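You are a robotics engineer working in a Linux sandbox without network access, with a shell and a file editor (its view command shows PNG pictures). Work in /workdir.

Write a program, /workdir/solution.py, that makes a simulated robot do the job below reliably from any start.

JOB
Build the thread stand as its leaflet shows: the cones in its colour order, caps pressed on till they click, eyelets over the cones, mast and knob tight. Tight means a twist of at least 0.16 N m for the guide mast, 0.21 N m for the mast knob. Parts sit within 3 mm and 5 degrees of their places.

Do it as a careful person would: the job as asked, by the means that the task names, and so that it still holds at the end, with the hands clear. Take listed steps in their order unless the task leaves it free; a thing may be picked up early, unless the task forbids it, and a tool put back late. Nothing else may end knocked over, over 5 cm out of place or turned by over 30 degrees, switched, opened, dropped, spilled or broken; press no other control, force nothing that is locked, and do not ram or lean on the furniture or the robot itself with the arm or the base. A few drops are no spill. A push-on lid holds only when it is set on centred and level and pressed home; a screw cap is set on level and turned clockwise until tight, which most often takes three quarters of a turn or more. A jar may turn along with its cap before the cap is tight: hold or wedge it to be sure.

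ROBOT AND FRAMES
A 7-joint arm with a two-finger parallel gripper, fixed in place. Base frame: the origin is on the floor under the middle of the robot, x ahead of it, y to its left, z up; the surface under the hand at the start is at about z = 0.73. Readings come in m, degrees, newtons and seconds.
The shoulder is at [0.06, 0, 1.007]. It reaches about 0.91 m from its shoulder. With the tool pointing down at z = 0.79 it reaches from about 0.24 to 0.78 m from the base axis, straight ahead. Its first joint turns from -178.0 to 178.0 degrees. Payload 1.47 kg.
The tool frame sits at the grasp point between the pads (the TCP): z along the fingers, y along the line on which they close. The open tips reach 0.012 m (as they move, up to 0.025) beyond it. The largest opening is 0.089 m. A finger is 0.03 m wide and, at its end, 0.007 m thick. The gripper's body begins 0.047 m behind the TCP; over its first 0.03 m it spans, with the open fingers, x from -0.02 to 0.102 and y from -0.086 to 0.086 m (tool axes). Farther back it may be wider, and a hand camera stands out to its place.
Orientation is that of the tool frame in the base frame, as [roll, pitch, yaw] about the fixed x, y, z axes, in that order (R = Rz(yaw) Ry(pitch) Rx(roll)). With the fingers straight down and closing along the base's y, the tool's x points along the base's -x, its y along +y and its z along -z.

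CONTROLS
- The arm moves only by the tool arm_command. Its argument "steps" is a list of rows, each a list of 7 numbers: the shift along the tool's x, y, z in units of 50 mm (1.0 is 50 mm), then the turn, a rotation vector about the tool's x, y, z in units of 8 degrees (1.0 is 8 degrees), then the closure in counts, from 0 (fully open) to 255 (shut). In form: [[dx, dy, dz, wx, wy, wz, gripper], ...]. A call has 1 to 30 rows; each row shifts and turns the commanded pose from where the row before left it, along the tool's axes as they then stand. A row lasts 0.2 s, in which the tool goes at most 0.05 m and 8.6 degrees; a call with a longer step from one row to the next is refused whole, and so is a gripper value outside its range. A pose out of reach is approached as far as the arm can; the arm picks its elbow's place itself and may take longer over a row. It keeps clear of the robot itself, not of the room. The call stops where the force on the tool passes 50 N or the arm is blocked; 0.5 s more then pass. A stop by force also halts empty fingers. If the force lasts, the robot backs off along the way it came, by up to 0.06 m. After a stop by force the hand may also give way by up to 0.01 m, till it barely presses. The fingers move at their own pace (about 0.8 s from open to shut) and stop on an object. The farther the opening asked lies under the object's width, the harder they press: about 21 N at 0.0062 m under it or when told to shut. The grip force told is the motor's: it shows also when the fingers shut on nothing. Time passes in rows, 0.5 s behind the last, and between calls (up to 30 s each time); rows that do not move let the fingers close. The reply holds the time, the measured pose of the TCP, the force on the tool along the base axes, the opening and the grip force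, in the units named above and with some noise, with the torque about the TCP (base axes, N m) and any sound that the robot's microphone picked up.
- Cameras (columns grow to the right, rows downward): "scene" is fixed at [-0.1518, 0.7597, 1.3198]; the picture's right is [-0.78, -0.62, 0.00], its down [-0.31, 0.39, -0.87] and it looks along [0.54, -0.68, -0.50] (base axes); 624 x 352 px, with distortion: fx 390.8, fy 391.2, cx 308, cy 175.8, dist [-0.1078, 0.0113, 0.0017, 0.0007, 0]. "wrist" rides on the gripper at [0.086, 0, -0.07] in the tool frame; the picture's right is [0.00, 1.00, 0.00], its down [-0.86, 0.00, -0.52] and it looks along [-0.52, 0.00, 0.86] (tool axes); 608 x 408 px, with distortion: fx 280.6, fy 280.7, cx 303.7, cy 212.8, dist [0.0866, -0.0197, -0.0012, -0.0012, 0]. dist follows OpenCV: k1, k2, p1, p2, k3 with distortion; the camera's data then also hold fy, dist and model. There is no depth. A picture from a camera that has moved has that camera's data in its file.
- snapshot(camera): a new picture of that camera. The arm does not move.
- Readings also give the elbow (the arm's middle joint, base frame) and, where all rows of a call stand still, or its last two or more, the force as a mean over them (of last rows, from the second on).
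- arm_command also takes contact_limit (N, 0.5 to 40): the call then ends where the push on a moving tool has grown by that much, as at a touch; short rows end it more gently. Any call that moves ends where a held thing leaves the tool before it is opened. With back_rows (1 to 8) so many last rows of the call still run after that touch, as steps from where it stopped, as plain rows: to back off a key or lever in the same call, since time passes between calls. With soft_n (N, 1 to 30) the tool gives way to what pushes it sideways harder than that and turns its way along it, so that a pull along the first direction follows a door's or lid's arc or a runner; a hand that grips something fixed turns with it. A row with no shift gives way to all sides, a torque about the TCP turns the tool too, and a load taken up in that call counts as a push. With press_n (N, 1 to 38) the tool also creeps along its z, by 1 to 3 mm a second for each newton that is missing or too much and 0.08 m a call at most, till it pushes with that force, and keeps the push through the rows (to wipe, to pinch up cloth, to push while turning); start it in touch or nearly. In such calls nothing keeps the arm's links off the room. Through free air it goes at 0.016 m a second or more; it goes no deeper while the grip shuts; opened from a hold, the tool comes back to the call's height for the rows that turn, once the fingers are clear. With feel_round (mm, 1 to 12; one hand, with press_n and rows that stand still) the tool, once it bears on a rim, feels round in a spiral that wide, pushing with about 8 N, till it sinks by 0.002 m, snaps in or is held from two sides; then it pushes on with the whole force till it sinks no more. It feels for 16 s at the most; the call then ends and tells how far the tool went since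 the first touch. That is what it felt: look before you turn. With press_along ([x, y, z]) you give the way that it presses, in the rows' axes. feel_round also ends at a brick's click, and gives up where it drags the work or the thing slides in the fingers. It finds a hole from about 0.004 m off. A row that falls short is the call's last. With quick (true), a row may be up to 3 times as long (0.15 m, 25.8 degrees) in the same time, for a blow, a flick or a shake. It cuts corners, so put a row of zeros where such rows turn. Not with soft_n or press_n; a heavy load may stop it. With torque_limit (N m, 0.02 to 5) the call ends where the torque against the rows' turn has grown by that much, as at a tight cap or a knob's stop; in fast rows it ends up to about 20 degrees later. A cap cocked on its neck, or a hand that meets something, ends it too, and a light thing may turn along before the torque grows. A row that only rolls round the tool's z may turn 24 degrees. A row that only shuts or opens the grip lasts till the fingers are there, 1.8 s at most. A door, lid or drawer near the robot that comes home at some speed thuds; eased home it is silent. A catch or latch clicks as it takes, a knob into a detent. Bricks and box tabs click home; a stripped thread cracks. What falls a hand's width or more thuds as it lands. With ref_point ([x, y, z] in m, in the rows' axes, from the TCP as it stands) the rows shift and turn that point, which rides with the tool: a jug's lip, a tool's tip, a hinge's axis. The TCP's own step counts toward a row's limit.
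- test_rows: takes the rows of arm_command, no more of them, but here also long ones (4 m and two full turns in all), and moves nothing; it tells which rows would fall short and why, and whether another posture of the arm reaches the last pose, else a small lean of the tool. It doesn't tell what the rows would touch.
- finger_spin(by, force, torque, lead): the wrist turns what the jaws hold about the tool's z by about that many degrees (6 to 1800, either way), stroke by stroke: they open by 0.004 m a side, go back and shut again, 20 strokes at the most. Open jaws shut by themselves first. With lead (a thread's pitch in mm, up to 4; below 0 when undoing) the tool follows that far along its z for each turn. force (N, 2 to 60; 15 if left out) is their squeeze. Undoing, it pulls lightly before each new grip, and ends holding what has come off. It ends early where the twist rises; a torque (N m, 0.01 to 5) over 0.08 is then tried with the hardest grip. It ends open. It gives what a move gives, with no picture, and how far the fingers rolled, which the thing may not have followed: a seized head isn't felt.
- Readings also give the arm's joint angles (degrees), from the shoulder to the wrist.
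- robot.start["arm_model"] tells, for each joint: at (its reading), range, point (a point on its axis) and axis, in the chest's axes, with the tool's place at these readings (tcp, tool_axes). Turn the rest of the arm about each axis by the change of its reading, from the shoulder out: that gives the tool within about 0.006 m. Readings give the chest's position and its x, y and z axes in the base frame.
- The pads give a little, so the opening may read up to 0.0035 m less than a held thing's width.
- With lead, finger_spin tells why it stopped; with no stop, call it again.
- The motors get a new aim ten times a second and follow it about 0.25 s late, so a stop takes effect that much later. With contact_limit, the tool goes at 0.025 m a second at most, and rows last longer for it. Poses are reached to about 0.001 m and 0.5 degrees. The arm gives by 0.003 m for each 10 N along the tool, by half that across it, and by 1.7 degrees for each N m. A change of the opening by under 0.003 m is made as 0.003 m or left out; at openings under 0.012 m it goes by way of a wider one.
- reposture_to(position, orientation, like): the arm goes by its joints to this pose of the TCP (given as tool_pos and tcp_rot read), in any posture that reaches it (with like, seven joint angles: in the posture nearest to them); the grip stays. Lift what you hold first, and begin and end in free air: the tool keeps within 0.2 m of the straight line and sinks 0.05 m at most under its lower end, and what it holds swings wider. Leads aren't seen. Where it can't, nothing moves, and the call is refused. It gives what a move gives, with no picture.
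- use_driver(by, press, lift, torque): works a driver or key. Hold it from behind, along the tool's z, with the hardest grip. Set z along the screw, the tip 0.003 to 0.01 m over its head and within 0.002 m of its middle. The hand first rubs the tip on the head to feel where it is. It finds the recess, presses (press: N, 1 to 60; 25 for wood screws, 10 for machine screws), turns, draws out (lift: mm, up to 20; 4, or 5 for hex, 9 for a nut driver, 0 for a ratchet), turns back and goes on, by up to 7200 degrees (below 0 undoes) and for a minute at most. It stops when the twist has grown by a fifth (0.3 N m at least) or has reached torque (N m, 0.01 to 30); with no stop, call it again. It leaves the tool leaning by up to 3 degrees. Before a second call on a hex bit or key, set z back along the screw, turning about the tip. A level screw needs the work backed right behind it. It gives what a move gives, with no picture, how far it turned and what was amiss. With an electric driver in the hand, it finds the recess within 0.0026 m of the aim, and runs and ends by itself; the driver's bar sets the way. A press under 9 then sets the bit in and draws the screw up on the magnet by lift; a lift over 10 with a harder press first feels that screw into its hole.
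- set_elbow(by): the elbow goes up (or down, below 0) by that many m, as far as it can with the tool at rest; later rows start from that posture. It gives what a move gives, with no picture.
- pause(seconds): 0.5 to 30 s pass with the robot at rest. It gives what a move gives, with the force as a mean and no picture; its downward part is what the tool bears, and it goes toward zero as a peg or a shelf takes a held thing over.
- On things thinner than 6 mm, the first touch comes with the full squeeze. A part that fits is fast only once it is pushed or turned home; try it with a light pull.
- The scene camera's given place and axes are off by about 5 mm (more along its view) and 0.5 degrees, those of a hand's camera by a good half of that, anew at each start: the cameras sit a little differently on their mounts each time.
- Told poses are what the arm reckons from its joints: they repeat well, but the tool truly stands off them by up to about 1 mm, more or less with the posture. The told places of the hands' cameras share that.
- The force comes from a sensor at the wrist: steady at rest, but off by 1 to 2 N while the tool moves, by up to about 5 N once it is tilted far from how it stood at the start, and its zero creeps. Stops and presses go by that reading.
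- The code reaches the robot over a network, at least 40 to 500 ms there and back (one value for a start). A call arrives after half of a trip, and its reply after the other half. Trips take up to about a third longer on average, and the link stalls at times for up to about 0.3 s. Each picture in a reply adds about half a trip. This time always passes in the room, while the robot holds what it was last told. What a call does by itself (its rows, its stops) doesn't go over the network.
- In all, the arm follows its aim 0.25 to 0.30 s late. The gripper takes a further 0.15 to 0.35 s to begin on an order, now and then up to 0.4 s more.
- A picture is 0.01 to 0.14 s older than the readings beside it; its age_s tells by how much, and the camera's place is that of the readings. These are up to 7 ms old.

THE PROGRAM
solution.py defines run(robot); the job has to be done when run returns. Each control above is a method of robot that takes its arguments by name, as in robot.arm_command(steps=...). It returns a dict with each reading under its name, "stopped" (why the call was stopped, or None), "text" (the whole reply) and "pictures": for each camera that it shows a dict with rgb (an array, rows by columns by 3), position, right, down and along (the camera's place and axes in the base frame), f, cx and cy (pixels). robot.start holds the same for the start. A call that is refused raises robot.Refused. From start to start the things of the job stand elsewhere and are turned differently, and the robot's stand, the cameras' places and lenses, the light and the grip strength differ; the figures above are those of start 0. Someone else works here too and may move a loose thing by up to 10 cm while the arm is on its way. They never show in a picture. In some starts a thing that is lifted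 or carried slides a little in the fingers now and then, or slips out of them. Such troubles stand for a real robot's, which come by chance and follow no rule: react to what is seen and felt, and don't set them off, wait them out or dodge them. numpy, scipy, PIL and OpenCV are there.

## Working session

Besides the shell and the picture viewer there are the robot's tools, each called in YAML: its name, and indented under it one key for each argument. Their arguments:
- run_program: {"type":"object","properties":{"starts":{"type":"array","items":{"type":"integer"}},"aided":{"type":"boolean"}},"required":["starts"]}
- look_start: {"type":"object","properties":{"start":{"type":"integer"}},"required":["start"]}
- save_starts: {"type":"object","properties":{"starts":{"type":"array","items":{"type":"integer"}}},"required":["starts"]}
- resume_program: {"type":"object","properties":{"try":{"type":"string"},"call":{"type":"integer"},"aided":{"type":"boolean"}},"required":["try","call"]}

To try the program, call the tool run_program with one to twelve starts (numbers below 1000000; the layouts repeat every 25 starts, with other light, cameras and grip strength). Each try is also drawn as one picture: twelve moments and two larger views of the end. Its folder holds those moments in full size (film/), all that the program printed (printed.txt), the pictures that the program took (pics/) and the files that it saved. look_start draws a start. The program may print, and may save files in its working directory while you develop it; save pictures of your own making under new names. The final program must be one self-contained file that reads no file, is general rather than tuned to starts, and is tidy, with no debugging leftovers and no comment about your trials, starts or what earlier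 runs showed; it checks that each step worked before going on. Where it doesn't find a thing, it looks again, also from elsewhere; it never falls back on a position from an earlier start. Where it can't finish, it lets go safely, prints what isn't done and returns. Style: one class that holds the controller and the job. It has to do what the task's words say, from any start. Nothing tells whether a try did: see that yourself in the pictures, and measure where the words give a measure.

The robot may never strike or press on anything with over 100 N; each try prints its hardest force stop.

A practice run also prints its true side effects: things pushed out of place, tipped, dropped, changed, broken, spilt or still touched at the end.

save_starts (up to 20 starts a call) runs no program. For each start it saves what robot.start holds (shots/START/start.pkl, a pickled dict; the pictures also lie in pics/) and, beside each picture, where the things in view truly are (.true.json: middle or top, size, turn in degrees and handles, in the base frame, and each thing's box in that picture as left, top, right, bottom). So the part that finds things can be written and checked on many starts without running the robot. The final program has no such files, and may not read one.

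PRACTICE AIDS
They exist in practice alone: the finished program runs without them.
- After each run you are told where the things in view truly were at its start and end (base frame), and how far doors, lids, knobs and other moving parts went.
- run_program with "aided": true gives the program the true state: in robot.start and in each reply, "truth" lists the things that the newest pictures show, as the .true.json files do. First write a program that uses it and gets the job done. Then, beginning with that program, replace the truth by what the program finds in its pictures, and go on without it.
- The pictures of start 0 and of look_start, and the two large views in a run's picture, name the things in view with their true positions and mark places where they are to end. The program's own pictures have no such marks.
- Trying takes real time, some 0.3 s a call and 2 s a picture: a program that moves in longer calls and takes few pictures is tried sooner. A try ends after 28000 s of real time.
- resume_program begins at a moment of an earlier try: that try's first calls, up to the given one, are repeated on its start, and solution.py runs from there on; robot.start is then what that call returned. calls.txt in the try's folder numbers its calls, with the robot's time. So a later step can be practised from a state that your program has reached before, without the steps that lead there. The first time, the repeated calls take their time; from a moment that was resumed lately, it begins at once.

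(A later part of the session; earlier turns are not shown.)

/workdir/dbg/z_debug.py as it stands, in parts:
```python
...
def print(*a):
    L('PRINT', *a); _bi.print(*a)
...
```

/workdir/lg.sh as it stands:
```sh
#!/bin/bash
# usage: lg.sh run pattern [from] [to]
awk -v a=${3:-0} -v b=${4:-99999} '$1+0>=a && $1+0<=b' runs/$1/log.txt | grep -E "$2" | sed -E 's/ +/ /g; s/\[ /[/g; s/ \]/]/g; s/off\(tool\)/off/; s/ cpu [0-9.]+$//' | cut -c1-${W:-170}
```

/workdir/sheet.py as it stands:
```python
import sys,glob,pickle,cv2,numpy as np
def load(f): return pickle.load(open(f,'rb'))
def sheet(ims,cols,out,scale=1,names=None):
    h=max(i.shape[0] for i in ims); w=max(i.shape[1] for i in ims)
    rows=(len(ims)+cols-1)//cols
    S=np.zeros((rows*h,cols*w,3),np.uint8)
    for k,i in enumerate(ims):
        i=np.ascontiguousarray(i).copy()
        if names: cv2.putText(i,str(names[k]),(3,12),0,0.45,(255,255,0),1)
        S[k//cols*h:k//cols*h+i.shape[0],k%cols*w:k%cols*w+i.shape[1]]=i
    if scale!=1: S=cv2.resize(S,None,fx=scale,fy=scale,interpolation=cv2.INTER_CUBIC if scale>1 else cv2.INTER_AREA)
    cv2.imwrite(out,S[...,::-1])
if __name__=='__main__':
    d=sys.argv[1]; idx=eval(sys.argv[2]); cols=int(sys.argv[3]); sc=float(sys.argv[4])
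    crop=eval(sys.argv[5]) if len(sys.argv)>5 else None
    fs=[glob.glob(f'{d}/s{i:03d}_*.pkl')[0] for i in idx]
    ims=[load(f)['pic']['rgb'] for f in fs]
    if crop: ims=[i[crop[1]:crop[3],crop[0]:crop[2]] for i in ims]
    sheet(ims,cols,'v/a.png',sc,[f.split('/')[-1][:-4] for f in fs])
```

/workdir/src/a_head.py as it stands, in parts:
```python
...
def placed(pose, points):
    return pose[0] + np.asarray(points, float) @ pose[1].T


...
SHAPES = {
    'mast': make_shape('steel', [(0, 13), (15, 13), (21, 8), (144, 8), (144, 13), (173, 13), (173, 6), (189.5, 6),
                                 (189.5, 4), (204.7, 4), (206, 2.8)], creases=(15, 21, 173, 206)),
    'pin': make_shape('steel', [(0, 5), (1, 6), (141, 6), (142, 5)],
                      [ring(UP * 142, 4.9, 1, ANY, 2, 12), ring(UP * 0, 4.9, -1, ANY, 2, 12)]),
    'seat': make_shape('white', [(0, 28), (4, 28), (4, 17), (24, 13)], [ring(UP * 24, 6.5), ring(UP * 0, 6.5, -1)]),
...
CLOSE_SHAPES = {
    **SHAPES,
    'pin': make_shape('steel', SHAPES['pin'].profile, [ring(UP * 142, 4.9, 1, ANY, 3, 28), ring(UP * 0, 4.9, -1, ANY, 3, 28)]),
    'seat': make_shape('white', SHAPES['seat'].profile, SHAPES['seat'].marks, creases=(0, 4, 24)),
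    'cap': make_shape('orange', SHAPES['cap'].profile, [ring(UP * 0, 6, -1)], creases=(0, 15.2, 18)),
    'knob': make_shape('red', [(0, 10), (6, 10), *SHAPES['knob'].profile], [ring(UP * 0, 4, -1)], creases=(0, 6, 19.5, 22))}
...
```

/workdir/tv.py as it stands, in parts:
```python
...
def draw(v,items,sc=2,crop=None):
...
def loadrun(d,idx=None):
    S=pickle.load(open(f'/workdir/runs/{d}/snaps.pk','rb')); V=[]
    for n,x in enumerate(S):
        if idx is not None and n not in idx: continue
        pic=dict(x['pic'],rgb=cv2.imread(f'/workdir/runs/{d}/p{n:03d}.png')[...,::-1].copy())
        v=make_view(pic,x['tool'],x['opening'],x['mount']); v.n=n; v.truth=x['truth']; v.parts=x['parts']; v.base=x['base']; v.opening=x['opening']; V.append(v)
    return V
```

run_program:
  starts: [0,8,18,20,3,4,6,7]
  aided: true

```text
start 0: the program ran to its end; ended at 1099 s after 571 calls; force stops 0; side effects: none; picture: runs/017_start0/film.png
truly, at the start (base frame, m): spool pin middle [0.565, -0.151, 0.81], turned -90.0 degrees; cone seat middle [0.47, -0.175, 0.751], turned -90.0 degrees; red thread cone middle [0.478, 0.33, 0.791], turned 125.0 degrees; spool pin middle [0.565, -0.197, 0.81], turned -90.0 degrees; cone seat middle [0.416, -0.272, 0.751], turned 50.0 degrees; yellow thread cone middle [0.383, 0.305, 0.791], turned -105.0 degrees; spool pin middle [0.565, -0.243, 0.81], turned -90.0 degrees; cone seat middle [0.304, -0.206, 0.751], turned -39.0 degrees; blue thread cone middle [0.56, 0.325, 0.791], turned -90.0 degrees; spool pin middle [0.565, -0.289, 0.81], turned -90.0 degrees; cone seat middle [0.643, -0.353, 0.742], turned 85.0 degrees; green thread cone middle [0.298, 0.288, 0.791], turned 5.0 degrees; thread guide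 middle [0.358, 0.05, 0.761], turned -90.0 degrees; spool cap middle [0.342, 0.481, 0.744], turned 133.0 degrees; spool cap middle [0.403, 0.414, 0.748], turned 8.0 degrees; spool cap middle [0.305, 0.412, 0.748], turned -52.0 degrees
truly, at the end (base frame, m): cone seat middle [0.497, 0.163, 0.776], turned -33.0 degrees; red thread cone middle [0.498, 0.163, 0.82], turned 105.0 degrees; cone seat middle [0.497, 0.088, 0.776], turned 93.0 degrees; yellow thread cone middle [0.497, 0.087, 0.82], turned -91.0 degrees; cone seat middle [0.497, 0.012, 0.776], turned -28.0 degrees; blue thread cone middle [0.497, 0.012, 0.82], turned -154.0 degrees; cone seat middle [0.497, -0.065, 0.776], turned 118.0 degrees; green thread cone middle [0.497, -0.065, 0.82], turned -49.0 degrees; thread guide middle [0.53, 0.049, 0.946], turned -88.0 degrees; spool cap middle [0.497, -0.064, 0.883], turned 64.0 degrees; spool cap middle [0.497, 0.164, 0.883], turned -31.0 degrees; spool cap middle [0.497, 0.012, 0.883], turned -126.0 degrees; spool cap middle [0.497, 0.088, 0.883], turned -134.0 degrees; guide mast middle [0.557, 0.05, 0.867], turned -78.0 degrees; mast knob middle [0.557, 0.05, 0.967], turned 168.0 degrees; thread stand base middle [0.518, 0.05, 0.757], turned -90.0 degrees
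Trying again, as the seat slipped out of the fingers.
The thread stand is built.

start 8: the program ran to its end; ended at 996 s after 602 calls; force stops 0; side effects: none; picture: runs/017_start8/film.png
truly, at the start (base frame, m): spool pin middle [0.615, -0.101, 0.81], turned -90.0 degrees; cone seat middle [0.686, -0.218, 0.747], turned 121.0 degrees; red thread cone middle [0.342, 0.441, 0.791], turned 171.0 degrees; spool pin middle [0.615, -0.147, 0.81], turned -90.0 degrees; cone seat middle [0.656, -0.33, 0.749], turned 121.0 degrees; yellow thread cone middle [0.61, 0.47, 0.791], turned -90.0 degrees; spool pin middle [0.615, -0.193, 0.81], turned -90.0 degrees; cone seat middle [0.512, -0.18, 0.751], turned -14.0 degrees; blue thread cone middle [0.61, 0.375, 0.791], turned -90.0 degrees; spool pin middle [0.615, -0.239, 0.81], turned -90.0 degrees; cone seat middle [0.367, -0.164, 0.751], turned -139.0 degrees; green thread cone middle [0.523, 0.439, 0.791], turned -176.0 degrees; thread guide middle [0.407, 0.1, 0.761], turned -90.0 degrees; spool cap middle [0.509, 0.538, 0.744], turned -3.0 degrees; spool cap middle [0.406, 0.321, 0.748], turned -21.0 degrees; spool cap middle [0.462, 0.453, 0.748], turned -95.0 degrees
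truly, at the end (base frame, m): cone seat middle [0.548, 0.062, 0.776], turned 165.0 degrees; red thread cone middle [0.548, 0.214, 0.82], turned 142.0 degrees; cone seat middle [0.548, -0.014, 0.776], turned 133.0 degrees; yellow thread cone middle [0.547, 0.137, 0.82], turned -104.0 degrees; cone seat middle [0.548, 0.214, 0.776], turned 27.0 degrees; blue thread cone middle [0.548, 0.062, 0.82], turned -112.0 degrees; cone seat middle [0.547, 0.138, 0.776], turned -137.0 degrees; green thread cone middle [0.548, -0.014, 0.82], turned 148.0 degrees; thread guide middle [0.58, 0.099, 0.946], turned -87.0 degrees; spool cap middle [0.547, -0.014, 0.883], turned 128.0 degrees; spool cap middle [0.547, 0.062, 0.883], turned -112.0 degrees; spool cap middle [0.547, 0.138, 0.883], turned -82.0 degrees; spool cap middle [0.547, 0.214, 0.883], turned 46.0 degrees; guide mast middle [0.607, 0.1, 0.867], turned -70.0 degrees; mast knob middle [0.607, 0.1, 0.967], turned 176.0 degrees; thread stand base middle [0.568, 0.1, 0.757], turned -90.0 degrees
Trying again, as the seat slipped out of the fingers.
The thread stand is built.

start 18: the program ran to its end; ended at 1361 s after 614 calls; force stops 0; side effects: none; picture: runs/017_start18/film.png
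truly, at the start (base frame, m): spool pin middle [0.648, 0.293, 0.81], turned -45.0 degrees; cone seat middle [0.674, 0.18, 0.751], turned 31.0 degrees; red thread cone middle [0.281, 0.525, 0.791], turned -68.0 degrees; spool pin middle [0.68, 0.26, 0.81], turned -45.0 degrees; cone seat middle [0.806, 0.11, 0.747], turned -31.0 degrees; yellow thread cone middle [0.24, 0.693, 0.791], turned -45.0 degrees; spool pin middle [0.713, 0.228, 0.81], turned -45.0 degrees; cone seat middle [0.808, 0.242, 0.742], turned -14.0 degrees; blue thread cone middle [0.308, 0.626, 0.791], turned -45.0 degrees; spool pin middle [0.745, 0.195, 0.81], turned -45.0 degrees; cone seat middle [0.625, -0.025, 0.751], turned -60.0 degrees; green thread cone middle [0.088, 0.472, 0.791], turned -148.0 degrees; thread guide middle [0.359, 0.288, 0.761], turned -45.0 degrees; spool cap middle [0.084, 0.672, 0.739], turned 91.0 degrees; spool cap middle [0.159, 0.418, 0.748], turned 28.0 degrees; spool cap middle [0.196, 0.51, 0.748], turned -31.0 degrees
truly, at the end (base frame, m): cone seat middle [0.377, 0.467, 0.776], turned 65.0 degrees; red thread cone middle [0.377, 0.467, 0.82], turned -82.0 degrees; cone seat middle [0.484, 0.361, 0.776], turned 2.0 degrees; yellow thread cone middle [0.432, 0.414, 0.82], turned -105.0 degrees; cone seat middle [0.539, 0.306, 0.776], turned 27.0 degrees; blue thread cone middle [0.483, 0.361, 0.82], turned -106.0 degrees; spool pin middle [0.539, 0.306, 0.815], turned -35.0 degrees; cone seat middle [0.431, 0.414, 0.776], turned -27.0 degrees; green thread cone middle [0.539, 0.305, 0.82], turned 157.0 degrees; thread guide middle [0.359, 0.288, 0.761], turned -45.0 degrees; spool cap middle [0.484, 0.36, 0.883], turned 111.0 degrees; spool cap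 middle [0.566, 0.458, 0.739], turned -86.0 degrees; spool cap middle [0.431, 0.414, 0.883], turned -54.0 degrees; spool cap middle [0.377, 0.468, 0.883], turned 160.0 degrees; guide mast middle [0.5, 0.429, 0.867], turned -31.0 degrees; mast knob middle [0.687, 0.106, 0.749], turned -43.0 degrees
Trying again, as the seat is not where it was.
Trying again, as a cap did not click.
There is no way to take the cap as it lies.
Trying again, as the cap is not where it was.
There is no way to take the cap as it lies.
There is no way to take the cap as it lies.
There is no way to take the cap as it lies.
There is no way to take the cap as it lies.
There is no way to take the cap as it lies.
There is no way to take the cap as it lies.
There is no way to take the cap as it lies.
There is no way to take the cap as it lies.
There is no way to take the cap as it lies.
There is no way to take the cap as it lies.
Stopped, as the cap could not be fitted. Not fitted: knob, guide, cap

start 20: the program ran to its end; ended at 1097 s after 612 calls; force stops 0; side effects: none; picture: runs/017_start20/film.png
truly, at the start (base frame, m): spool pin middle [0.577, 0.363, 0.81], turned -45.0 degrees; cone seat middle [0.556, 0.288, 0.751], turned 77.0 degrees; red thread cone middle [0.173, 0.626, 0.791], turned -45.0 degrees; spool pin middle [0.61, 0.331, 0.81], turned -45.0 degrees; cone seat middle [0.692, 0.327, 0.749], turned 57.0 degrees; yellow thread cone middle [0.17, 0.764, 0.791], turned -45.0 degrees; spool pin middle [0.642, 0.298, 0.81], turned -45.0 degrees; cone seat middle [0.715, 0.206, 0.751], turned -178.0 degrees; blue thread cone middle [0.237, 0.697, 0.791], turned -45.0 degrees; spool pin middle [0.675, 0.266, 0.81], turned -45.0 degrees; cone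 seat middle [0.523, 0.044, 0.751], turned 22.0 degrees; green thread cone middle [0.106, 0.693, 0.791], turned -45.0 degrees; thread guide middle [0.288, 0.359, 0.761], turned -45.0 degrees; spool cap middle [0.207, 0.552, 0.748], turned 164.0 degrees; spool cap middle [0.145, 0.571, 0.748], turned -159.0 degrees; spool cap middle [0.044, 0.554, 0.748], turned 127.0 degrees
truly, at the end (base frame, m): cone seat middle [0.306, 0.538, 0.776], turned 117.0 degrees; red thread cone middle [0.307, 0.539, 0.82], turned -61.0 degrees; cone seat middle [0.468, 0.377, 0.776], turned 168.0 degrees; yellow thread cone middle [0.36, 0.485, 0.82], turned -104.0 degrees; cone seat middle [0.414, 0.431, 0.776], turned -124.0 degrees; blue thread cone middle [0.415, 0.431, 0.82], turned -35.0 degrees; cone seat middle [0.36, 0.485, 0.776], turned 59.0 degrees; green thread cone middle [0.467, 0.376, 0.82], turned -88.0 degrees; thread guide middle [0.411, 0.48, 0.946], turned -43.0 degrees; spool cap middle [0.306, 0.538, 0.883], turned 157.0 degrees; spool cap middle [0.36, 0.485, 0.883], turned -142.0 degrees; spool cap middle [0.414, 0.431, 0.883], turned 56.0 degrees; spool cap middle [0.467, 0.377, 0.883], turned -41.0 degrees; guide mast middle [0.429, 0.5, 0.867], turned -164.0 degrees; mast knob middle [0.429, 0.5, 0.967], turned 90.0 degrees; thread stand leaflet middle [0.586, 0.605, 0.863], turned -48.0 degrees
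Trying again, as the fingers did not close on the cap.
The thread stand is built.

start 3: the program ran to its end; ended at 899 s after 542 calls; force stops 0; side effects: none; picture: runs/017_start3/film.png
truly, at the start (base frame, m): spool pin middle [0.612, 0.257, 0.81], turned -45.0 degrees; cone seat middle [0.606, -0.053, 0.751], turned -41.0 degrees; red thread cone middle [0.209, 0.52, 0.791], turned -45.0 degrees; spool pin middle [0.645, 0.225, 0.81], turned -45.0 degrees; cone seat middle [0.652, 0.147, 0.751], turned -51.0 degrees; yellow thread cone middle [0.205, 0.658, 0.791], turned -45.0 degrees; spool pin middle [0.677, 0.192, 0.81], turned -45.0 degrees; cone seat middle [0.451, 0.068, 0.751], turned 113.0 degrees; blue thread cone middle [0.272, 0.59, 0.791], turned -45.0 degrees; spool pin middle [0.71, 0.16, 0.81], turned -45.0 degrees; cone seat middle [0.56, 0.013, 0.751], turned 63.0 degrees; green thread cone middle [0.141, 0.587, 0.791], turned -45.0 degrees; thread guide middle [0.324, 0.253, 0.761], turned -45.0 degrees; spool cap middle [0.214, 0.419, 0.748], turned 48.0 degrees; spool cap middle [0.095, 0.456, 0.748], turned -71.0 degrees; spool cap middle [0.097, 0.527, 0.748], turned 151.0 degrees
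truly, at the end (base frame, m): cone seat middle [0.45, 0.325, 0.776], turned 9.0 degrees; red thread cone middle [0.341, 0.433, 0.82], turned -59.0 degrees; cone seat middle [0.341, 0.432, 0.776], turned -12.0 degrees; yellow thread cone middle [0.396, 0.379, 0.82], turned -110.0 degrees; cone seat middle [0.504, 0.271, 0.776], turned 167.0 degrees; blue thread cone middle [0.45, 0.326, 0.82], turned -64.0 degrees; cone seat middle [0.396, 0.379, 0.776], turned 63.0 degrees; green thread cone middle [0.504, 0.271, 0.82], turned -122.0 degrees; thread guide middle [0.446, 0.374, 0.946], turned -43.0 degrees; spool cap middle [0.342, 0.432, 0.883], turned 29.0 degrees; spool cap middle [0.395, 0.379, 0.883], turned -111.0 degrees; spool cap middle [0.45, 0.325, 0.883], turned 103.0 degrees; spool cap middle [0.503, 0.271, 0.883], turned 144.0 degrees; guide mast middle [0.465, 0.394, 0.867], turned -29.0 degrees; mast knob middle [0.465, 0.394, 0.967], turned 21.0 degrees; thread stand base middle [0.437, 0.366, 0.757], turned -45.0 degrees
The thread stand is built.

start 4: the program ran to its end; ended at 1142 s after 519 calls; force stops 0; side effects: none; picture: runs/017_start4/film.png
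truly, at the start (base frame, m): spool pin middle [0.577, 0.293, 0.81], turned -45.0 degrees; cone seat middle [0.513, 0.128, 0.751], turned 80.0 degrees; red thread cone middle [0.178, 0.57, 0.791], turned 120.0 degrees; spool pin middle [0.61, 0.26, 0.81], turned -45.0 degrees; cone seat middle [0.653, 0.149, 0.751], turned 47.0 degrees; yellow thread cone middle [0.17, 0.693, 0.791], turned -45.0 degrees; spool pin middle [0.642, 0.228, 0.81], turned -45.0 degrees; cone seat middle [0.755, 0.15, 0.749], turned 45.0 degrees; blue thread cone middle [0.237, 0.626, 0.791], turned -45.0 degrees; spool pin middle [0.675, 0.195, 0.81], turned -45.0 degrees; cone seat middle [0.554, -0.016, 0.751], turned -94.0 degrees; green thread cone middle [0.088, 0.405, 0.791], turned 130.0 degrees; thread guide middle [0.288, 0.288, 0.761], turned -45.0 degrees; spool cap middle [0.21, 0.501, 0.748], turned 120.0 degrees; spool cap middle [0.129, 0.513, 0.748], turned 78.0 degrees; spool cap middle [-0.022, 0.491, 0.745], turned -83.0 degrees
truly, at the end (base frame, m): cone seat middle [0.306, 0.468, 0.776], turned 134.0 degrees; red thread cone middle [0.306, 0.467, 0.82], turned 106.0 degrees; cone seat middle [0.36, 0.414, 0.776], turned 32.0 degrees; yellow thread cone middle [0.359, 0.415, 0.82], turned -72.0 degrees; cone seat middle [0.467, 0.307, 0.776], turned 51.0 degrees; blue thread cone middle [0.415, 0.36, 0.82], turned -126.0 degrees; cone seat middle [0.414, 0.36, 0.776], turned -30.0 degrees; green thread cone middle [0.468, 0.307, 0.82], turned 96.0 degrees; thread guide middle [0.41, 0.41, 0.945], turned -45.0 degrees; spool cap middle [0.306, 0.468, 0.883], turned 104.0 degrees; spool cap middle [0.36, 0.414, 0.883], turned 55.0 degrees; spool cap middle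 [0.467, 0.307, 0.883], turned -148.0 degrees; spool cap middle [0.414, 0.36, 0.883], turned 28.0 degrees; guide mast middle [0.429, 0.429, 0.867], turned -29.0 degrees; mast knob middle [0.681, 0.244, 0.749], turned -66.0 degrees; thread stand leaflet middle [0.568, 0.545, 0.863], turned -43.0 degrees
There is no way to take the knob as it lies.
There is no way to take the knob as it lies.
There is no way to take the knob as it lies.
There is no way to take the knob as it lies.
There is no way to take the knob as it lies.
There is no way to take the knob as it lies.
There is no way to take the knob as it lies.
There is no way to take the knob as it lies.
There is no way to take the knob as it lies.
There is no way to take the knob as it lies.
Stopped, as the knob could not be fitted. Not fitted: knob

start 6: the program ran to its end; ended at 952 s after 551 calls; force stops 0; side effects: none; picture: runs/017_start6/film.png
truly, at the start (base frame, m): spool pin middle [0.615, -0.101, 0.81], turned -90.0 degrees; cone seat middle [0.557, -0.118, 0.751], turned 38.0 degrees; red thread cone middle [0.505, 0.365, 0.791], turned -25.0 degrees; spool pin middle [0.615, -0.147, 0.81], turned -90.0 degrees; cone seat middle [0.561, -0.219, 0.751], turned -84.0 degrees; yellow thread cone middle [0.61, 0.47, 0.791], turned -90.0 degrees; spool pin middle [0.615, -0.193, 0.81], turned -90.0 degrees; cone seat middle [0.603, -0.338, 0.748], turned 3.0 degrees; blue thread cone middle [0.61, 0.375, 0.791], turned -90.0 degrees; spool pin middle [0.615, -0.239, 0.81], turned -90.0 degrees; cone seat middle [0.37, -0.289, 0.751], turned 152.0 degrees; green thread cone middle [0.515, 0.465, 0.791], turned -90.0 degrees; thread guide middle [0.408, 0.1, 0.761],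 turned -90.0 degrees; spool cap middle [0.331, 0.34, 0.744], turned 154.0 degrees; spool cap middle [0.405, 0.359, 0.748], turned -90.0 degrees; spool cap middle [0.368, 0.416, 0.748], turned -107.0 degrees
truly, at the end (base frame, m): cone seat middle [0.547, 0.214, 0.776], turned 83.0 degrees; red thread cone middle [0.548, 0.215, 0.82], turned -37.0 degrees; cone seat middle [0.548, 0.138, 0.776], turned -82.0 degrees; yellow thread cone middle [0.548, 0.139, 0.82], turned -104.0 degrees; cone seat middle [0.547, -0.014, 0.776], turned 42.0 degrees; blue thread cone middle [0.549, 0.062, 0.82], turned -111.0 degrees; cone seat middle [0.548, 0.062, 0.776], turned -150.0 degrees; green thread cone middle [0.548, -0.014, 0.82], turned -133.0 degrees; thread guide middle [0.58, 0.1, 0.946], turned -90.0 degrees; spool cap middle [0.547, -0.014, 0.883], turned 113.0 degrees; spool cap middle [0.547, 0.214, 0.883], turned -109.0 degrees; spool cap middle [0.548, 0.062, 0.883], turned -113.0 degrees; spool cap middle [0.547, 0.138, 0.883], turned 110.0 degrees; guide mast middle [0.607, 0.1, 0.867], turned -60.0 degrees; mast knob middle [0.607, 0.1, 0.967], turned -77.0 degrees; thread stand base middle [0.568, 0.1, 0.757], turned -90.0 degrees
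Trying again, as the knob is not where it was.
The thread stand is built.

start 7: the program ran to its end; ended at 1097 s after 558 calls; force stops 0; side effects: none; picture: runs/017_start7/film.png
truly, at the start (base frame, m): spool pin middle [0.615, -0.101, 0.81], turned -90.0 degrees; cone seat middle [0.443, -0.216, 0.751], turned -178.0 degrees; red thread cone middle [0.527, 0.394, 0.791], turned 99.0 degrees; spool pin middle [0.615, -0.147, 0.81], turned -90.0 degrees; cone seat middle [0.656, -0.326, 0.749], turned -97.0 degrees; yellow thread cone middle [0.646, 0.478, 0.791], turned -97.0 degrees; spool pin middle [0.615, -0.193, 0.81], turned -90.0 degrees; cone seat middle [0.357, -0.199, 0.751], turned -179.0 degrees; blue thread cone middle [0.61, 0.375, 0.791], turned -90.0 degrees; spool pin middle [0.615, -0.239, 0.81], turned -90.0 degrees; cone seat middle [0.367, -0.31, 0.751], turned 115.0 degrees; green thread cone middle [0.385, 0.325, 0.791], turned 2.0 degrees; thread guide middle [0.407, 0.1, 0.761], turned -90.0 degrees; spool cap middle [0.587, 0.495, 0.748], turned 81.0 degrees; spool cap middle [0.376, 0.469, 0.748], turned 111.0 degrees; spool cap middle [0.39, 0.401, 0.748], turned 1.0 degrees
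truly, at the end (base frame, m): cone seat middle [0.547, 0.214, 0.776], turned -122.0 degrees; red thread cone middle [0.548, 0.213, 0.82], turned 93.0 degrees; cone seat middle [0.547, -0.014, 0.776], turned -85.0 degrees; yellow thread cone middle [0.547, 0.137, 0.82], turned -130.0 degrees; cone seat middle [0.547, 0.062, 0.776], turned -155.0 degrees; blue thread cone middle [0.547, 0.062, 0.82], turned -104.0 degrees; cone seat middle [0.547, 0.138, 0.776], turned -170.0 degrees; green thread cone middle [0.547, -0.014, 0.82], turned -15.0 degrees; thread guide middle [0.58, 0.099, 0.946], turned -89.0 degrees; spool cap middle [0.547, -0.014, 0.883], turned 32.0 degrees; spool cap middle [0.547, 0.062, 0.883], turned 31.0 degrees; spool cap middle [0.547, 0.138, 0.883], turned 1.0 degrees; spool cap middle [0.547, 0.214, 0.883], turned -29.0 degrees; guide mast middle [0.607, 0.1, 0.867], turned -61.0 degrees; mast knob middle [0.607, 0.1, 0.967], turned -117.0 degrees; thread stand leaflet middle [0.798, 0.125, 0.863], turned -88.0 degrees
Trying again, as the seat is not where it was.
The thread stand is built.
```

```bash
cd /workdir
grep -H "END" runs/017*/log.txt; for s in 0 8 20 3 6 7; do echo "-- $s"; W=150 ./lg.sh 017_start$s "guide swing|finger_spin" | tail -7; done
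```

```text
runs/017_start0/log.txt:1099 c571  END real 2558 cpu 101
runs/017_start18/log.txt:1361 c614  END real 2733 cpu 119
runs/017_start20/log.txt:1097 c612  END real 2704 cpu 102
runs/017_start3/log.txt: 899 c542  END real 2179 cpu 88
runs/017_start4/log.txt:1142 c519  END real 2413 cpu 103
runs/017_start6/log.txt: 952 c551  END real 2297 cpu 91
runs/017_start7/log.txt:1097 c558  END real 2496 cpu 95
runs/017_start8/log.txt: 996 c602  END real 2335 cpu 98
-- 0
 174 c71 . finger_spin [557.8 50.6 931.1] F [0.3 -0.2 -0.1] Tz -0.01 o38.8 fingers rolled: 9.0 strokes: 2 stopped: the twist at the wrist rose to the 
 933 c492 guide swing 0.07 [97] q0.53 [(-90.0, 3)]
1052 c552 guide swing -1.04 [101] q0.62 [(-91.0, 1)]
1071 c562 guide swing 0.08 [102] q0.61 [(-90.0, 1)]
1096 c568 . finger_spin [557.3 50.3 985.3] F [-0.2 0.1 0.1] Tz -0.01 o44.4 fingers rolled: 20.0 strokes: 2 stopped: the twist at the wrist rose to the
-- 8
 153 c70 . finger_spin [606.5 99.9 929.6] F [-0.3 -0.2 -0.2] Tz -0.01 o38.9 fingers rolled: 1.0 strokes: 2 stopped: the twist at the wrist rose to the
 846 c524 guide swing -0.52 [100] q0.63 [(-91.0, 4)]
 953 c583 guide swing -3.33 [105] q0.62 [(-93.0, 1)]
 970 c593 guide swing -0.28 [106] q0.59 [(-90.0, 1)]
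 993 c599 . finger_spin [607.3 100. 985.9] F [0.6 -0.4 0.3] Tz 0.01 o44.3 fingers rolled: 10.0 strokes: 2 stopped: the twist at the wrist rose to the 
-- 20
 177 c75 . finger_spin [429.4 500.3 931.6] F [-0.2 -0.5 -0.5] Tz 0.0 o38.7 fingers rolled: 17.0 strokes: 2 stopped: the twist at the wrist rose to the
 881 c500 guide swing 49.64 [97] q0.38 [(-45.0, 3)]
 892 c505 guide swing -0.22 [98, 99] q0.91 [(-45.0, 3)]
1051 c593 guide swing -1.59 [110] q0.61 [(-47.0, 1)]
1070 c603 guide swing 0.17 [111] q0.61 [(-45.0, 1)]
1094 c609 . finger_spin [430.3 499.8 986.3] F [-0.1 -1. -0.6] Tz 0.02 o44.4 fingers rolled: 21.0 strokes: 2 stopped: the twist at the wrist rose to th
-- 3
 156 c69 . finger_spin [465. 394.5 930.4] F [-0.3 -0.2 -0.2] Tz 0.01 o38.7 fingers rolled: 20.0 strokes: 2 stopped: the twist at the wrist rose to the
 744 c460 guide swing 0.70 [85] q0.46 [(-45.0, 3)]
 754 c465 guide swing -0.44 [86, 87] q0.88 [(-45.0, 3)]
 856 c523 guide swing -1.73 [91] q0.61 [(-47.0, 1)]
 873 c533 guide swing 0.20 [92] q0.61 [(-45.0, 1)]
 896 c539 . finger_spin [465.7 393.7 984.4] F [-0.6 -0.1 0.4] Tz -0.02 o44.4 fingers rolled: 20.0 strokes: 2 stopped: the twist at the wrist rose to t
-- 6
 160 c70 . finger_spin [605.5 98.7 930.5] F [-0.2 0.9 -0.2] Tz 0.01 o38.8 fingers rolled: 20.0 strokes: 2 stopped: the twist at the wrist rose to the 
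 782 c465 guide swing -1.23 [90] q0.42 [(-90.0, 3)]
 792 c470 guide swing 0.32 [91, 92] q0.90 [(-90.0, 3)]
 921 c542 guide swing 0.35 [101] q0.62 [(-90.0, 1)]
 949 c548 . finger_spin [606.5 100.3 984.] F [-0.7 -0.3 -1.7] Tz 0.01 o44.4 fingers rolled: 54.0 strokes: 2 stopped: the twist at the wrist rose to th
-- 7
 175 c69 . finger_spin [607.1 101.1 929.3] F [0. 0.2 -0.5] Tz 0.01 o38.8 fingers rolled: 20.0 strokes: 2 stopped: the twist at the wrist rose to the t
 943 c487 guide swing 43.21 [101] q0.39 [(-90.0, 3)]
 954 c492 guide swing 0.19 [102, 103] q0.90 [(-90.0, 3)]
1067 c549 guide swing -0.19 [107] q0.61 [(-90.0, 1)]
1093 c555 . finger_spin [606.9 101.3 986.2] F [-0.6 0.4 -0.7] Tz 0.02 o44.5 fingers rolled: 17.0 strokes: 2 stopped: the twist at the wrist rose to th
```

```bash
cd /workdir; for s in 0 8 18 20 4 6 7; do echo "-- $s"; W=200 ./lg.sh 017_start$s "PRINT|RECOVER|miss |TIDY" | uniq -f2 | head -16; done
```

```text
-- 0
 399 c199 PRINT Trying again, as the seat slipped out of the fingers.
 403 c201 RECOVER seat [483.3 -142.3 881.6]
 415 c208 RECOVERED seat [462.4 -194.9 751.1] err [-0.6 0.1 0.1] tilt 3.3/0 
 925 c486 peck guide miss off -0.04 0.04 over rim -2.8
1098 c570 PRINT The thread stand is built.
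-- 8
 370 c214 PRINT Trying again, as the seat slipped out of the fingers.
 376 c218 RECOVER seat [622.5 -37.7 896.6]
 388 c225 RECOVERED seat [683.5 -84.1 746.5] err [0.5 -0.1 -0.5] tilt 4.7/11 
 726 c437 plan TIDY cap cost 34.9 pick [701.6 50.4 761.2 215.6 -6.6 -9.6] place [639.5 43.8 761.2 116.2 -21.9 -60.1] lift 4.0 lean 84 open 45
 730 c440 plan TIDY cap cost 32.3 pick [701.3 50.4 761.2 216.2 -6.5 -9.6] place [639.5 43.8 761.2 116.2 -21.9 -60.1] lift 3.9 lean 84 open 45
 750 c451 RECOVER cap [535.1 436.8 756.9]
 762 c458 RECOVERED cap [531.9 437.6 750.1] err [0.9 -0.4 2.1] tilt 6.2/0 
 825 c503 peck guide miss off 0.45 -0.12 over rim -3.4
 828 c506 peck guide miss off 0.25 -0.32 over rim -3.6
 831 c509 peck guide miss off 0.15 -0.12 over rim -3.4
 835 c513 peck guide miss off -0.31 0.14 over rim -4.0
 839 c517 peck guide miss off 0.35 0.44 over rim -3.3
 994 c601 PRINT The thread stand is built.
-- 18
 483 c209 PRINT Trying again, as the seat is not where it was.
 489 c211 RECOVER seat [806.2 109.7 746.6]
 508 c220 RECOVERED seat [793.4 55.5 741.2] err [0.4 0.5 -0.8] tilt 4.6/0 
 974 c444 PRINT Trying again, as a cap did not click.
 979 c446 RECOVER cap [484.7 359.9 872.8]
1008 c461 RECOVERED cap [567.9 459.6 738.3] err [1.9 1.6 -0.7] tilt 168.4/180 
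1022 c467 plan TIDY cap none
1022 c467 PRINT There is no way to take the cap as it lies.
1036 c472 plan TIDY cap cost 39.3 pick [664. 87. 755.3 233.2 38.4 46.1] place [502.7 75.9 764.7 234.1 -26.8 -22.5] lift 2.5 lean -120 open 45
1044 c475 PRINT Trying again, as the cap is not where it was.
1056 c479 RECOVER cap [84.5 671.7 738.7]
1072 c486 RECOVERED cap [85.2 672.3 739.7] err [1.2 0.3 0.7] tilt 173.5/180 
1083 c491 plan TIDY cap cost 39.3 pick [664.8 88.9 756.3 120.2 32.2 -57.6] place [504. 72.5 765.4 127.5 -9.9 27.3] lift 1.9 lean -114 open 45
1091 c494 plan TIDY cap cost 38.7 pick [663.9 88.9 756.3 125. 36.8 -54.8] place [504. 72.5 765.4 127.5 -9.9 27.3] lift 1.9 lean -114 open 45
1118 c506 RECOVER cap [193.4 474.3 755.7]
1134 c513 RECOVERED cap [190.6 474.2 754.4] err [-0.4 1.2 1.4] tilt 95.8/90 
-- 20
 788 c439 PRINT Trying again, as the fingers did not close on the cap.
 791 c441 RECOVER cap [55.1 638.3 749.9]
 804 c448 RECOVERED cap [97. 703.6 752.2] tilt 3.0 
 873 c492 peck guide miss off 0.32 -0.22 over rim -2.9
 901 c511 plan TIDY knob cost 20.0 pick [602.7 8.2 761.4 121.3 13.9 11.4] place [470.4 21.2 766.6 108.8 -39.8 -33.4] lift 1.3 lean 72 open 47
 908 c515 plan TIDY knob cost 20.0 pick [602.6 8.1 761.2 121.2 13.9 11.4] place [470.4 21.2 766.6 108.8 -39.8 -33.4] lift 1.3 lean 72 open 47
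 927 c526 RECOVER knob [505.2 161.2 754.8]
 940 c533 RECOVERED knob [503.9 167.4 750.4] tilt 2.3 
1096 c611 PRINT The thread stand is built.
-- 4
 980 c450 peck guide miss off -0.44 -0.15 over rim -4.8
 980 c451 peck guide miss off -0.31 -0.30 over rim -4.7
 987 c455 peck guide miss off 0.05 0.33 over rim -4.4
 992 c458 peck guide miss off 0.23 0.33 over rim -3.7
 998 c463 peck guide miss off 0.12 -0.30 over rim -3.7
1032 c480 plan TIDY knob none
1032 c480 PRINT There is no way to take the knob as it lies.
1043 c484 plan TIDY knob none
1043 c484 PRINT There is no way to take the knob as it lies.
1055 c488 plan TIDY knob none
1055 c488 PRINT There is no way to take the knob as it lies.
1066 c492 plan TIDY knob none
1066 c492 PRINT There is no way to take the knob as it lies.
1077 c496 plan TIDY knob none
1077 c496 PRINT There is no way to take the knob as it lies.
1088 c500 plan TIDY knob none
-- 6
 767 c451 peck guide miss off 0.02 0.07 over rim -3.8
 770 c454 peck guide miss off 0.02 -0.03 over rim -4.0
 774 c458 peck guide miss off 0.06 -0.23 over rim -3.0
 801 c476 PRINT Trying again, as the knob is not where it was.
 805 c478 RECOVER knob [472.1 -343.6 737.2]
 818 c485 RECOVERED knob [477.4 -409.3 741.9] tilt 1.8 
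 951 c550 PRINT The thread stand is built.
-- 7
 383 c185 PRINT Trying again, as the seat is not where it was.
 388 c187 RECOVER seat [367.4 -310.1 751.3]
 403 c194 RECOVERED seat [434.4 -276.4 752.7] err [-0.6 0.6 1.7] tilt 3.4/0 
 934 c479 peck guide miss off -0.24 -0.01 over rim -4.6
 934 c480 peck guide miss off 0.11 0.29 over rim -4.5
1095 c557 PRINT The thread stand is built.
```

```bash
cd /workdir; W=210 ./lg.sh 017_start0 "." 372 405; echo; W=210 ./lg.sh 017_start8 "." 345 377
```

```text
 372 c183 . 17r [497. 164.5 846.3] F [0.1 0.2 -0.4] Tz -0.02 o32.5
 372 c183 peck seat ON off -0.48 -0.39 over rim -69.3
 375 c186 snap 39 [497.2 164.5 891.9] wrist 199 J [19 5 1 124 0 51 -20]
 375 c186 sits seat True [497.1 164.2 776.5] err [0.1 1.2 0.5] tilt 0.0/0 q0.62
 375 c186 === STEP seat [0. 38. 0.] real 914
 375 c186 plan seat cost 12.2 pick [448.6 -37.3 769.2 253.5 -1.9 2.5] place [446. 11.4 793.7 278.7 0. -0.] lift 52.8 lean 0 open 49
 382 c190 snap 40 [399. -254.5 852.9] wrist 173 J [-12 2 -25 136 1 43 6]
 387 c193 snap 41 [416.3 -271. 814.4] wrist 253 J [-17 11 -20 132 2 39 -73]
 387 c193 examine seat True [40, 41] [416.4 -271.9 752.6] err [0.4 0.1 1.6] tilt 0.0/0 q0.88
 387 c193 plan seat cost 11.6 pick [448.3 -37.3 769.8 254.9 0. 0.] place [446. 11.4 793.7 278.7 0. -0.] lift 52.8 lean 0 open 49
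 392 c195 . 10r [416.1 -271.6 770.3] F [0.2 0.1 -0.4] Tz -0.01 o48.6
 394 c196 took seat o31.8 grasp [-0. -0. 29.9]
 399 c199 . 13r [483.3 -142.3 899.5] F [-0.2 0.3 -0.7] Tz -0.01 o0.0 stopped in row 6: the held thing left the tool
 399 c199 PRINT Trying again, as the seat slipped out of the fingers.
 403 c201 . 5r [483.6 -142.1 939.8] F [0.3 0.1 -0.5] Tz -0.02 o14.0
 403 c201 RECOVER seat [483.3 -142.3 881.6]

 346 c201 snap 40 [548.2 138.8 891.7] wrist 164 J [-15 14 33 115 -9 54 22]
 346 c201 sits seat True [547.2 137.8 776.8] err [0.2 -0.2 0.8] tilt 0.0/0 q0.78
 346 c201 === STEP seat [0. -38. 0.] real 864
 353 c204 snap 41 [695.5 -205.1 867.3] wrist 73 J [-22 46 7 67 -6 68 110]
 357 c206 snap 42 [669.7 -212.5 866.3] wrist 180 J [-37 43 26 76 -19 66 10]
 357 c206 examine seat True [41, 42] [686.5 -218.6 748.4] err [0.5 -0.6 1.4] tilt 10.0/10 q1.00
 357 c206 plan seat cost 13.6 pick [664.2 -19.2 767.2 198.6 0. 0.] place [490.3 6.9 795.5 253. 9.8 -1.7] lift 51.4 lean 10 open 49
 360 c209 snap 43 [687.9 -218.6 812.3] wrist 198 J [-36 51 27 71 -24 62 -7]
 360 c209 examine seat True [41, 42, 43] [686.5 -218.4 747.7] err [0.5 -0.4 0.7] tilt 9.8/10 q1.00
 360 c209 plan seat cost 13.0 pick [664.1 -19.2 766.6 198. -0. -0.2] place [490.3 6.9 795.5 253. 9.8 -1.7] lift 51.4 lean 10 open 49
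 363 c210 . 11r [686.6 -219.2 765.9] F [0.4 -0.1 0.] Tz -0.01 o48.7
 365 c211 took seat o32.8 grasp [-2.3 -0. 30.7]
 370 c214 . 12r [622.3 -39.5 915.4] F [0.3 -0.3 0.4] Tz -0.01 o0.0 stopped in row 7: the held thing left the tool
 370 c214 PRINT Trying again, as the seat slipped out of the fingers.
 373 c216 . 5r [622. -39.8 956.1] F [0.3 -0.1 0.1] Tz -0.01 o14.1
 376 c218 . reposture_to [508.6 -30.5 1099.6] F [0.3 -0.3 0.1] Tz -0.01 o14.1
 376 c218 RECOVER seat [622.5 -37.7 896.6]
```

```bash
cd /workdir; W=210 ./lg.sh 017_start18 "." 925 1010 | grep -v "^ *[0-9]* c[0-9]* *\(red\|yellow\|blue\|green\|knob\|guide\) "
```

```text
 930 c417 snap 84 [484.3 361.4 950.7] wrist 175 J [33 18 8 97 -3 65 7]
 930 c417 hold cap moved [-0.3 -0.2 10.1] [-0. -1.7 -0.] [483.9 361.5 924.3] tilt 1.6 q0.25 snap 84
 930 c417 aim [484.8 360. 885.2] off -0.41 0.66
 933 c418 . 6r [485.4 358.8 927.] F [-0.4 0. 0.2] Tz 0.0 o26.5
 934 c419 . 1r [484.3 360. 926.9] F [-0.2 0. 0.] Tz 0.0 o26.5
 936 c420 . 5r [484.4 360. 917.6] F [0. -0.2 0.4] Tz 0.0 o26.5
 938 c421 . 4r [484.3 360. 904.4] F [-0.1 0.1 0.1] Tz 0.0 o26.5
 938 c421 peck cap ON off -0.03 -0.56 over rim -16.2
 945 c426 pressed False [484.5 359.5 899.2] [0. 0. 0.2]
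 947 c427 . 1r [484.4 359.6 899.1] F [-0.2 -0.2 0.4] Tz 0.0 o38.5 heard: thud
 955 c431 . 11r [485.6 360.2 908.6] F [-0.5 -0.1 0.7] Tz 0.01 o0.0 stopped in row 8: TOUCH
 974 c444 pressed False [484.5 358.6 908.5] [-0.2 0.1 13.7]
 974 c444 PRINT Trying again, as a cap did not click.
 979 c446 . 5r [482.3 356.8 938.5] F [-0.4 -0.1 0.] Tz 0.0 o14.0
 979 c446 RECOVER cap [484.7 359.9 872.8]
 986 c449 snap 85 [497.4 333.3 987.4] wrist 78 J [41 15 -4 95 1 70 102]
 992 c452 snap 86 [506.8 378.8 998.6] wrist 180 J [33 22 10 83 -4 75 2]
1000 c456 snap 87 [460.3 376.6 998.4] wrist 282 J [22 16 24 93 -6 72 -98]
1004 c459 snap 88 [494.5 354.3 1020.] wrist 286 J [21 18 23 87 -7 77 -101]
1008 c461 snap 89 [475.8 353.6 1018.5] wrist 180 J [29 14 13 91 -3 75 2]
1008 c461 locate
1008 c461 cap [567.9 459.6 738.3] err [1.9 1.6 -0.7] tilt 168.4/180 q1.00
1008 c461 cap [82.1 672.9 736.9] err [-1.9 0.9 -2.1] tilt 171.6/180 q0.80
1008 c461 RECOVERED cap [567.9 459.6 738.3] err [1.9 1.6 -0.7] tilt 168.4/180 
```

```bash
cd /workdir; W=210 ./lg.sh 017_start18 "." 895 931; cat t30.py; python3 t30.py 017_start18 81,82,83,84 1 all
```

```text
 895 c398 . 2r [431.7 415.2 900.] F [-0.6 -0.6 15.9] Tz 0.01 o27.5 heard: snap
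 896 c399 pressed True [430.2 414. 899.9] [-0.2 0.2 11.]
 900 c402 snap 80 [428.7 412.8 937.2] wrist 177 J [34 18 16 100 -6 63 7]
 900 c402 sits cap True [431. 414.4 882.2] err [0. 0.4 -0.8] tilt 0.0/0 q0.98
 900 c402 === STEP cap [0. -38. 0.] real 1772
 906 c405 snap 81 [142.5 428.2 864.1] wrist 73 J [55 2 25 133 -1 45 108]
 911 c407 snap 82 [154.6 400.3 864.1] wrist 180 J [52 -2 24 138 2 44 -2]
 911 c407 examine cap True [81, 82] [159.2 418.3 748.] err [0.2 0.3 0.] tilt 0.0/0 q0.89
 911 c407 plan cap cost 2.7 pick [429.9 76.7 764.5 174. -0. 0.] place [557.3 40.3 898.7 174.7 -0. -0.] lift 0.0 lean 0 open 45
 916 c410 snap 83 [159.9 418.2 809.7] wrist 174 J [52 8 24 137 -5 35 10]
 916 c410 examine cap True [81, 82, 83] [159.3 418.1 748.6] err [0.3 0.1 0.6] tilt 0.0/0 q0.91
 916 c410 plan cap cost 2.7 pick [429.8 76.6 765.1 174. -0. -0.] place [557.3 40.3 898.7 174.7 -0. -0.] lift 0.0 lean 0 open 45
 920 c411 . 10r [159.6 418.3 764.7] F [-0.5 0. 0.1] Tz 0.0 o45.2
 922 c412 took cap o27.5 grasp [-0.3 -0. 25.3]
 930 c417 snap 84 [484.3 361.4 950.7] wrist 175 J [33 18 8 97 -3 65 7]
 930 c417 hold cap moved [-0.3 -0.2 10.1] [-0. -1.7 -0.] [483.9 361.5 924.3] tilt 1.6 q0.25 snap 84
 930 c417 aim [484.8 360. 885.2] off -0.41 0.66
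from tv import *
run=sys.argv[1]; idx=[int(a) for a in sys.argv[2].split(',')]; sc=float(sys.argv[3]) if len(sys.argv)>3 else 1
V=loadrun(run,idx)
ims=[]
for v in V:
    items=[(SHAPES[k],p) for k,p,h in v.parts if p is not None and (h or len(sys.argv)>4)]
    ims.append(draw(v,items,sc))
sheet(ims,2 if len(ims)>1 else 1,'v/a.png')
```

View /workdir/v/a.png

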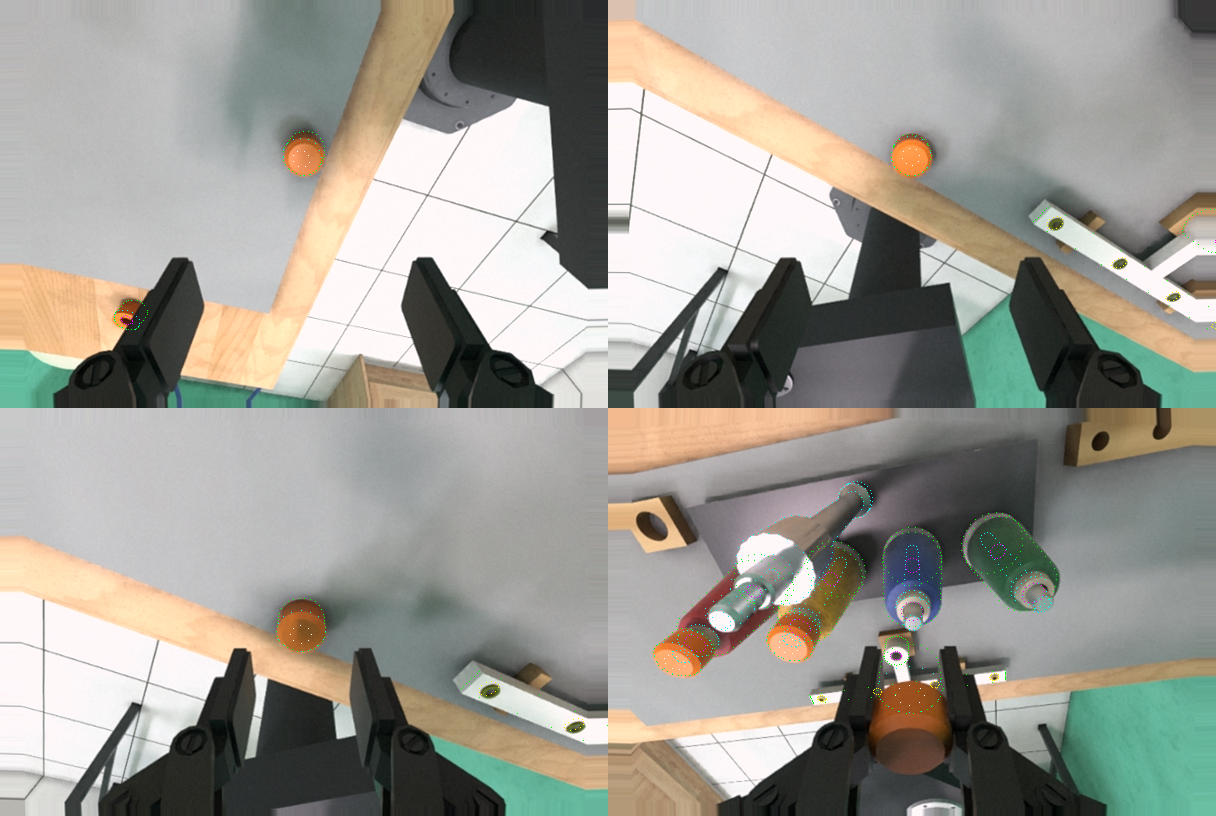

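```bash
cd /workdir; W=210 ./lg.sh 017_start18 "hold cap" ; cat > t36.py <<'EOF'
from tv import *
# zoom on held part: run n,n,...
run=sys.argv[1]; V=loadrun(run,[int(a) for a in sys.argv[2].split(',')]); ims=[]
for v in V:
    k,p=[(k,p) for k,p,h in v.parts if h][0]
    T=[t for t in v.truth if k in t['name'].split()]
    mid=placed(p,SHAPES[k].middle)
    if T: t=min(T,key=lambda t:np.linalg.norm(np.array(t['centre'])*1000-mid)); print(v.n,k,mid,np.array(t['centre'])*1000,t['tilt'])
    ims.append(draw(v,[(CLOSE_SHAPES[k],p)],3,(mid,250)))
sheet(ims,min(3,len(ims)),'v/a.png')
EOF
python3 t36.py 017_start18 74,79,84
```

```text
 821 c356 hold cap moved [-0.7 0. -0.5] [0. 0.1 -0.] [377.1 467.5 934.7] tilt 0.1 q0.73 snap 75
 874 c386 hold cap moved [-0.2 0.5 0.2] [0. 0.1 -0.] [431. 414.1 933.9] err [1. 0.1 -0.1] tilt 0.3/0 q0.89 snap 79
 930 c417 hold cap moved [-0.3 -0.2 10.1] [-0. -1.7 -0.] [483.9 361.5 924.3] tilt 1.6 q0.25 snap 84
1109 c502 hold cap moved [-0.1 0.2 -0.1] [0. -0.1 0.] [193.1 474.1 789.1] err [2.1 1.1 -2.9] tilt 84.9/85 q0.35 snap 101
1169 c529 hold cap moved [1. 0.1 0.8] [-0. 2.2 0.] [485. 361.4 932.4] err [2. -0.6 -3.6] tilt 1.8/0 q0.35 snap 108Traceback (most recent call last):
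  File "/workdir/t36.py", line 5, in <module>
    k,p=[(k,p) for k,p,h in v.parts if h][0]
        ~~~~~~~~~~~~~~~~~~~~~~~~~~~~~~~~~^^^
IndexError: list index out of range
```

View /workdir/v/a.png

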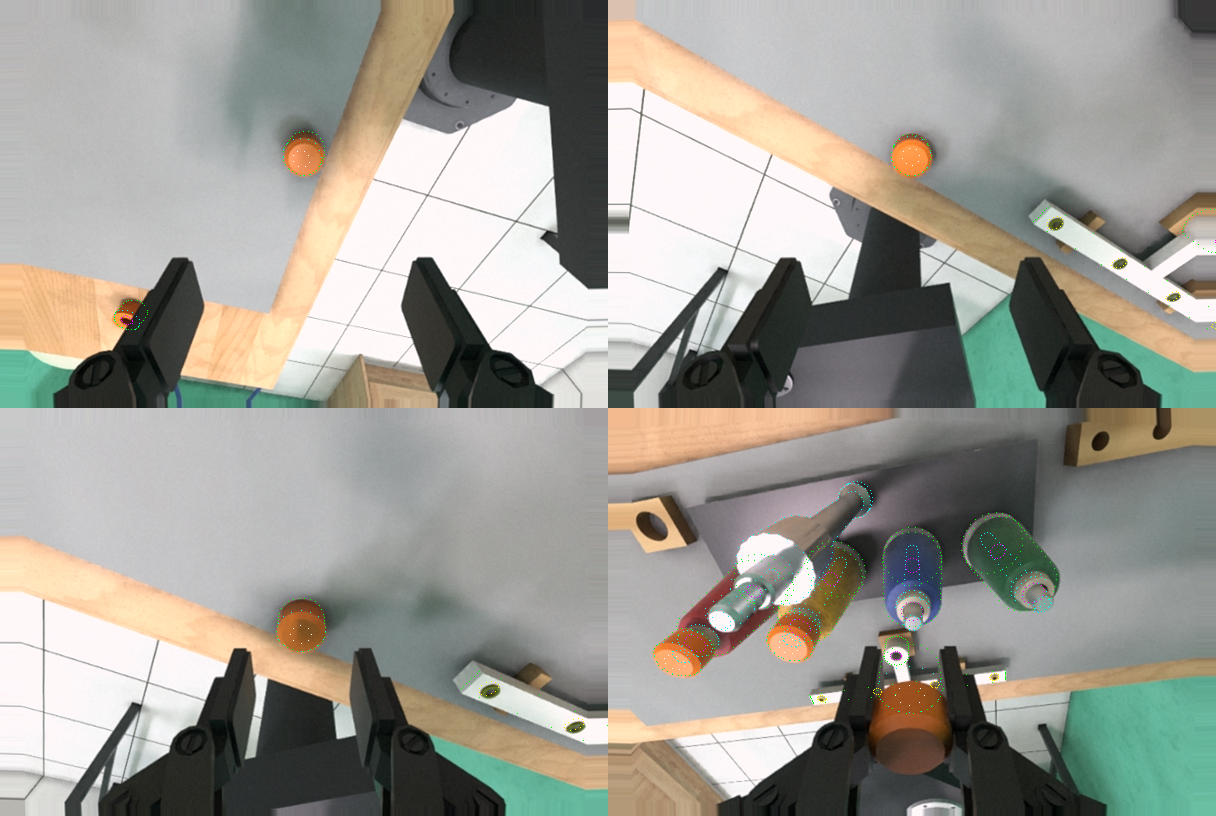

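```bash
cd /workdir; python3 t36.py 017_start18 75,79,84,101,108
```

```text
75 cap [377.89 467.31 934.25] [196. 510. 748.] 0
79 cap [430.77 414.54 934.12] [430. 414. 934.] 0
84 cap [484.05 361.3  934.38] [489. 365. 965.] 4
101 cap [193.09 474.34 789.05] [191. 473. 792.] 85
108 cap [484.87 361.46 933.67] [483. 362. 936.] 0
```

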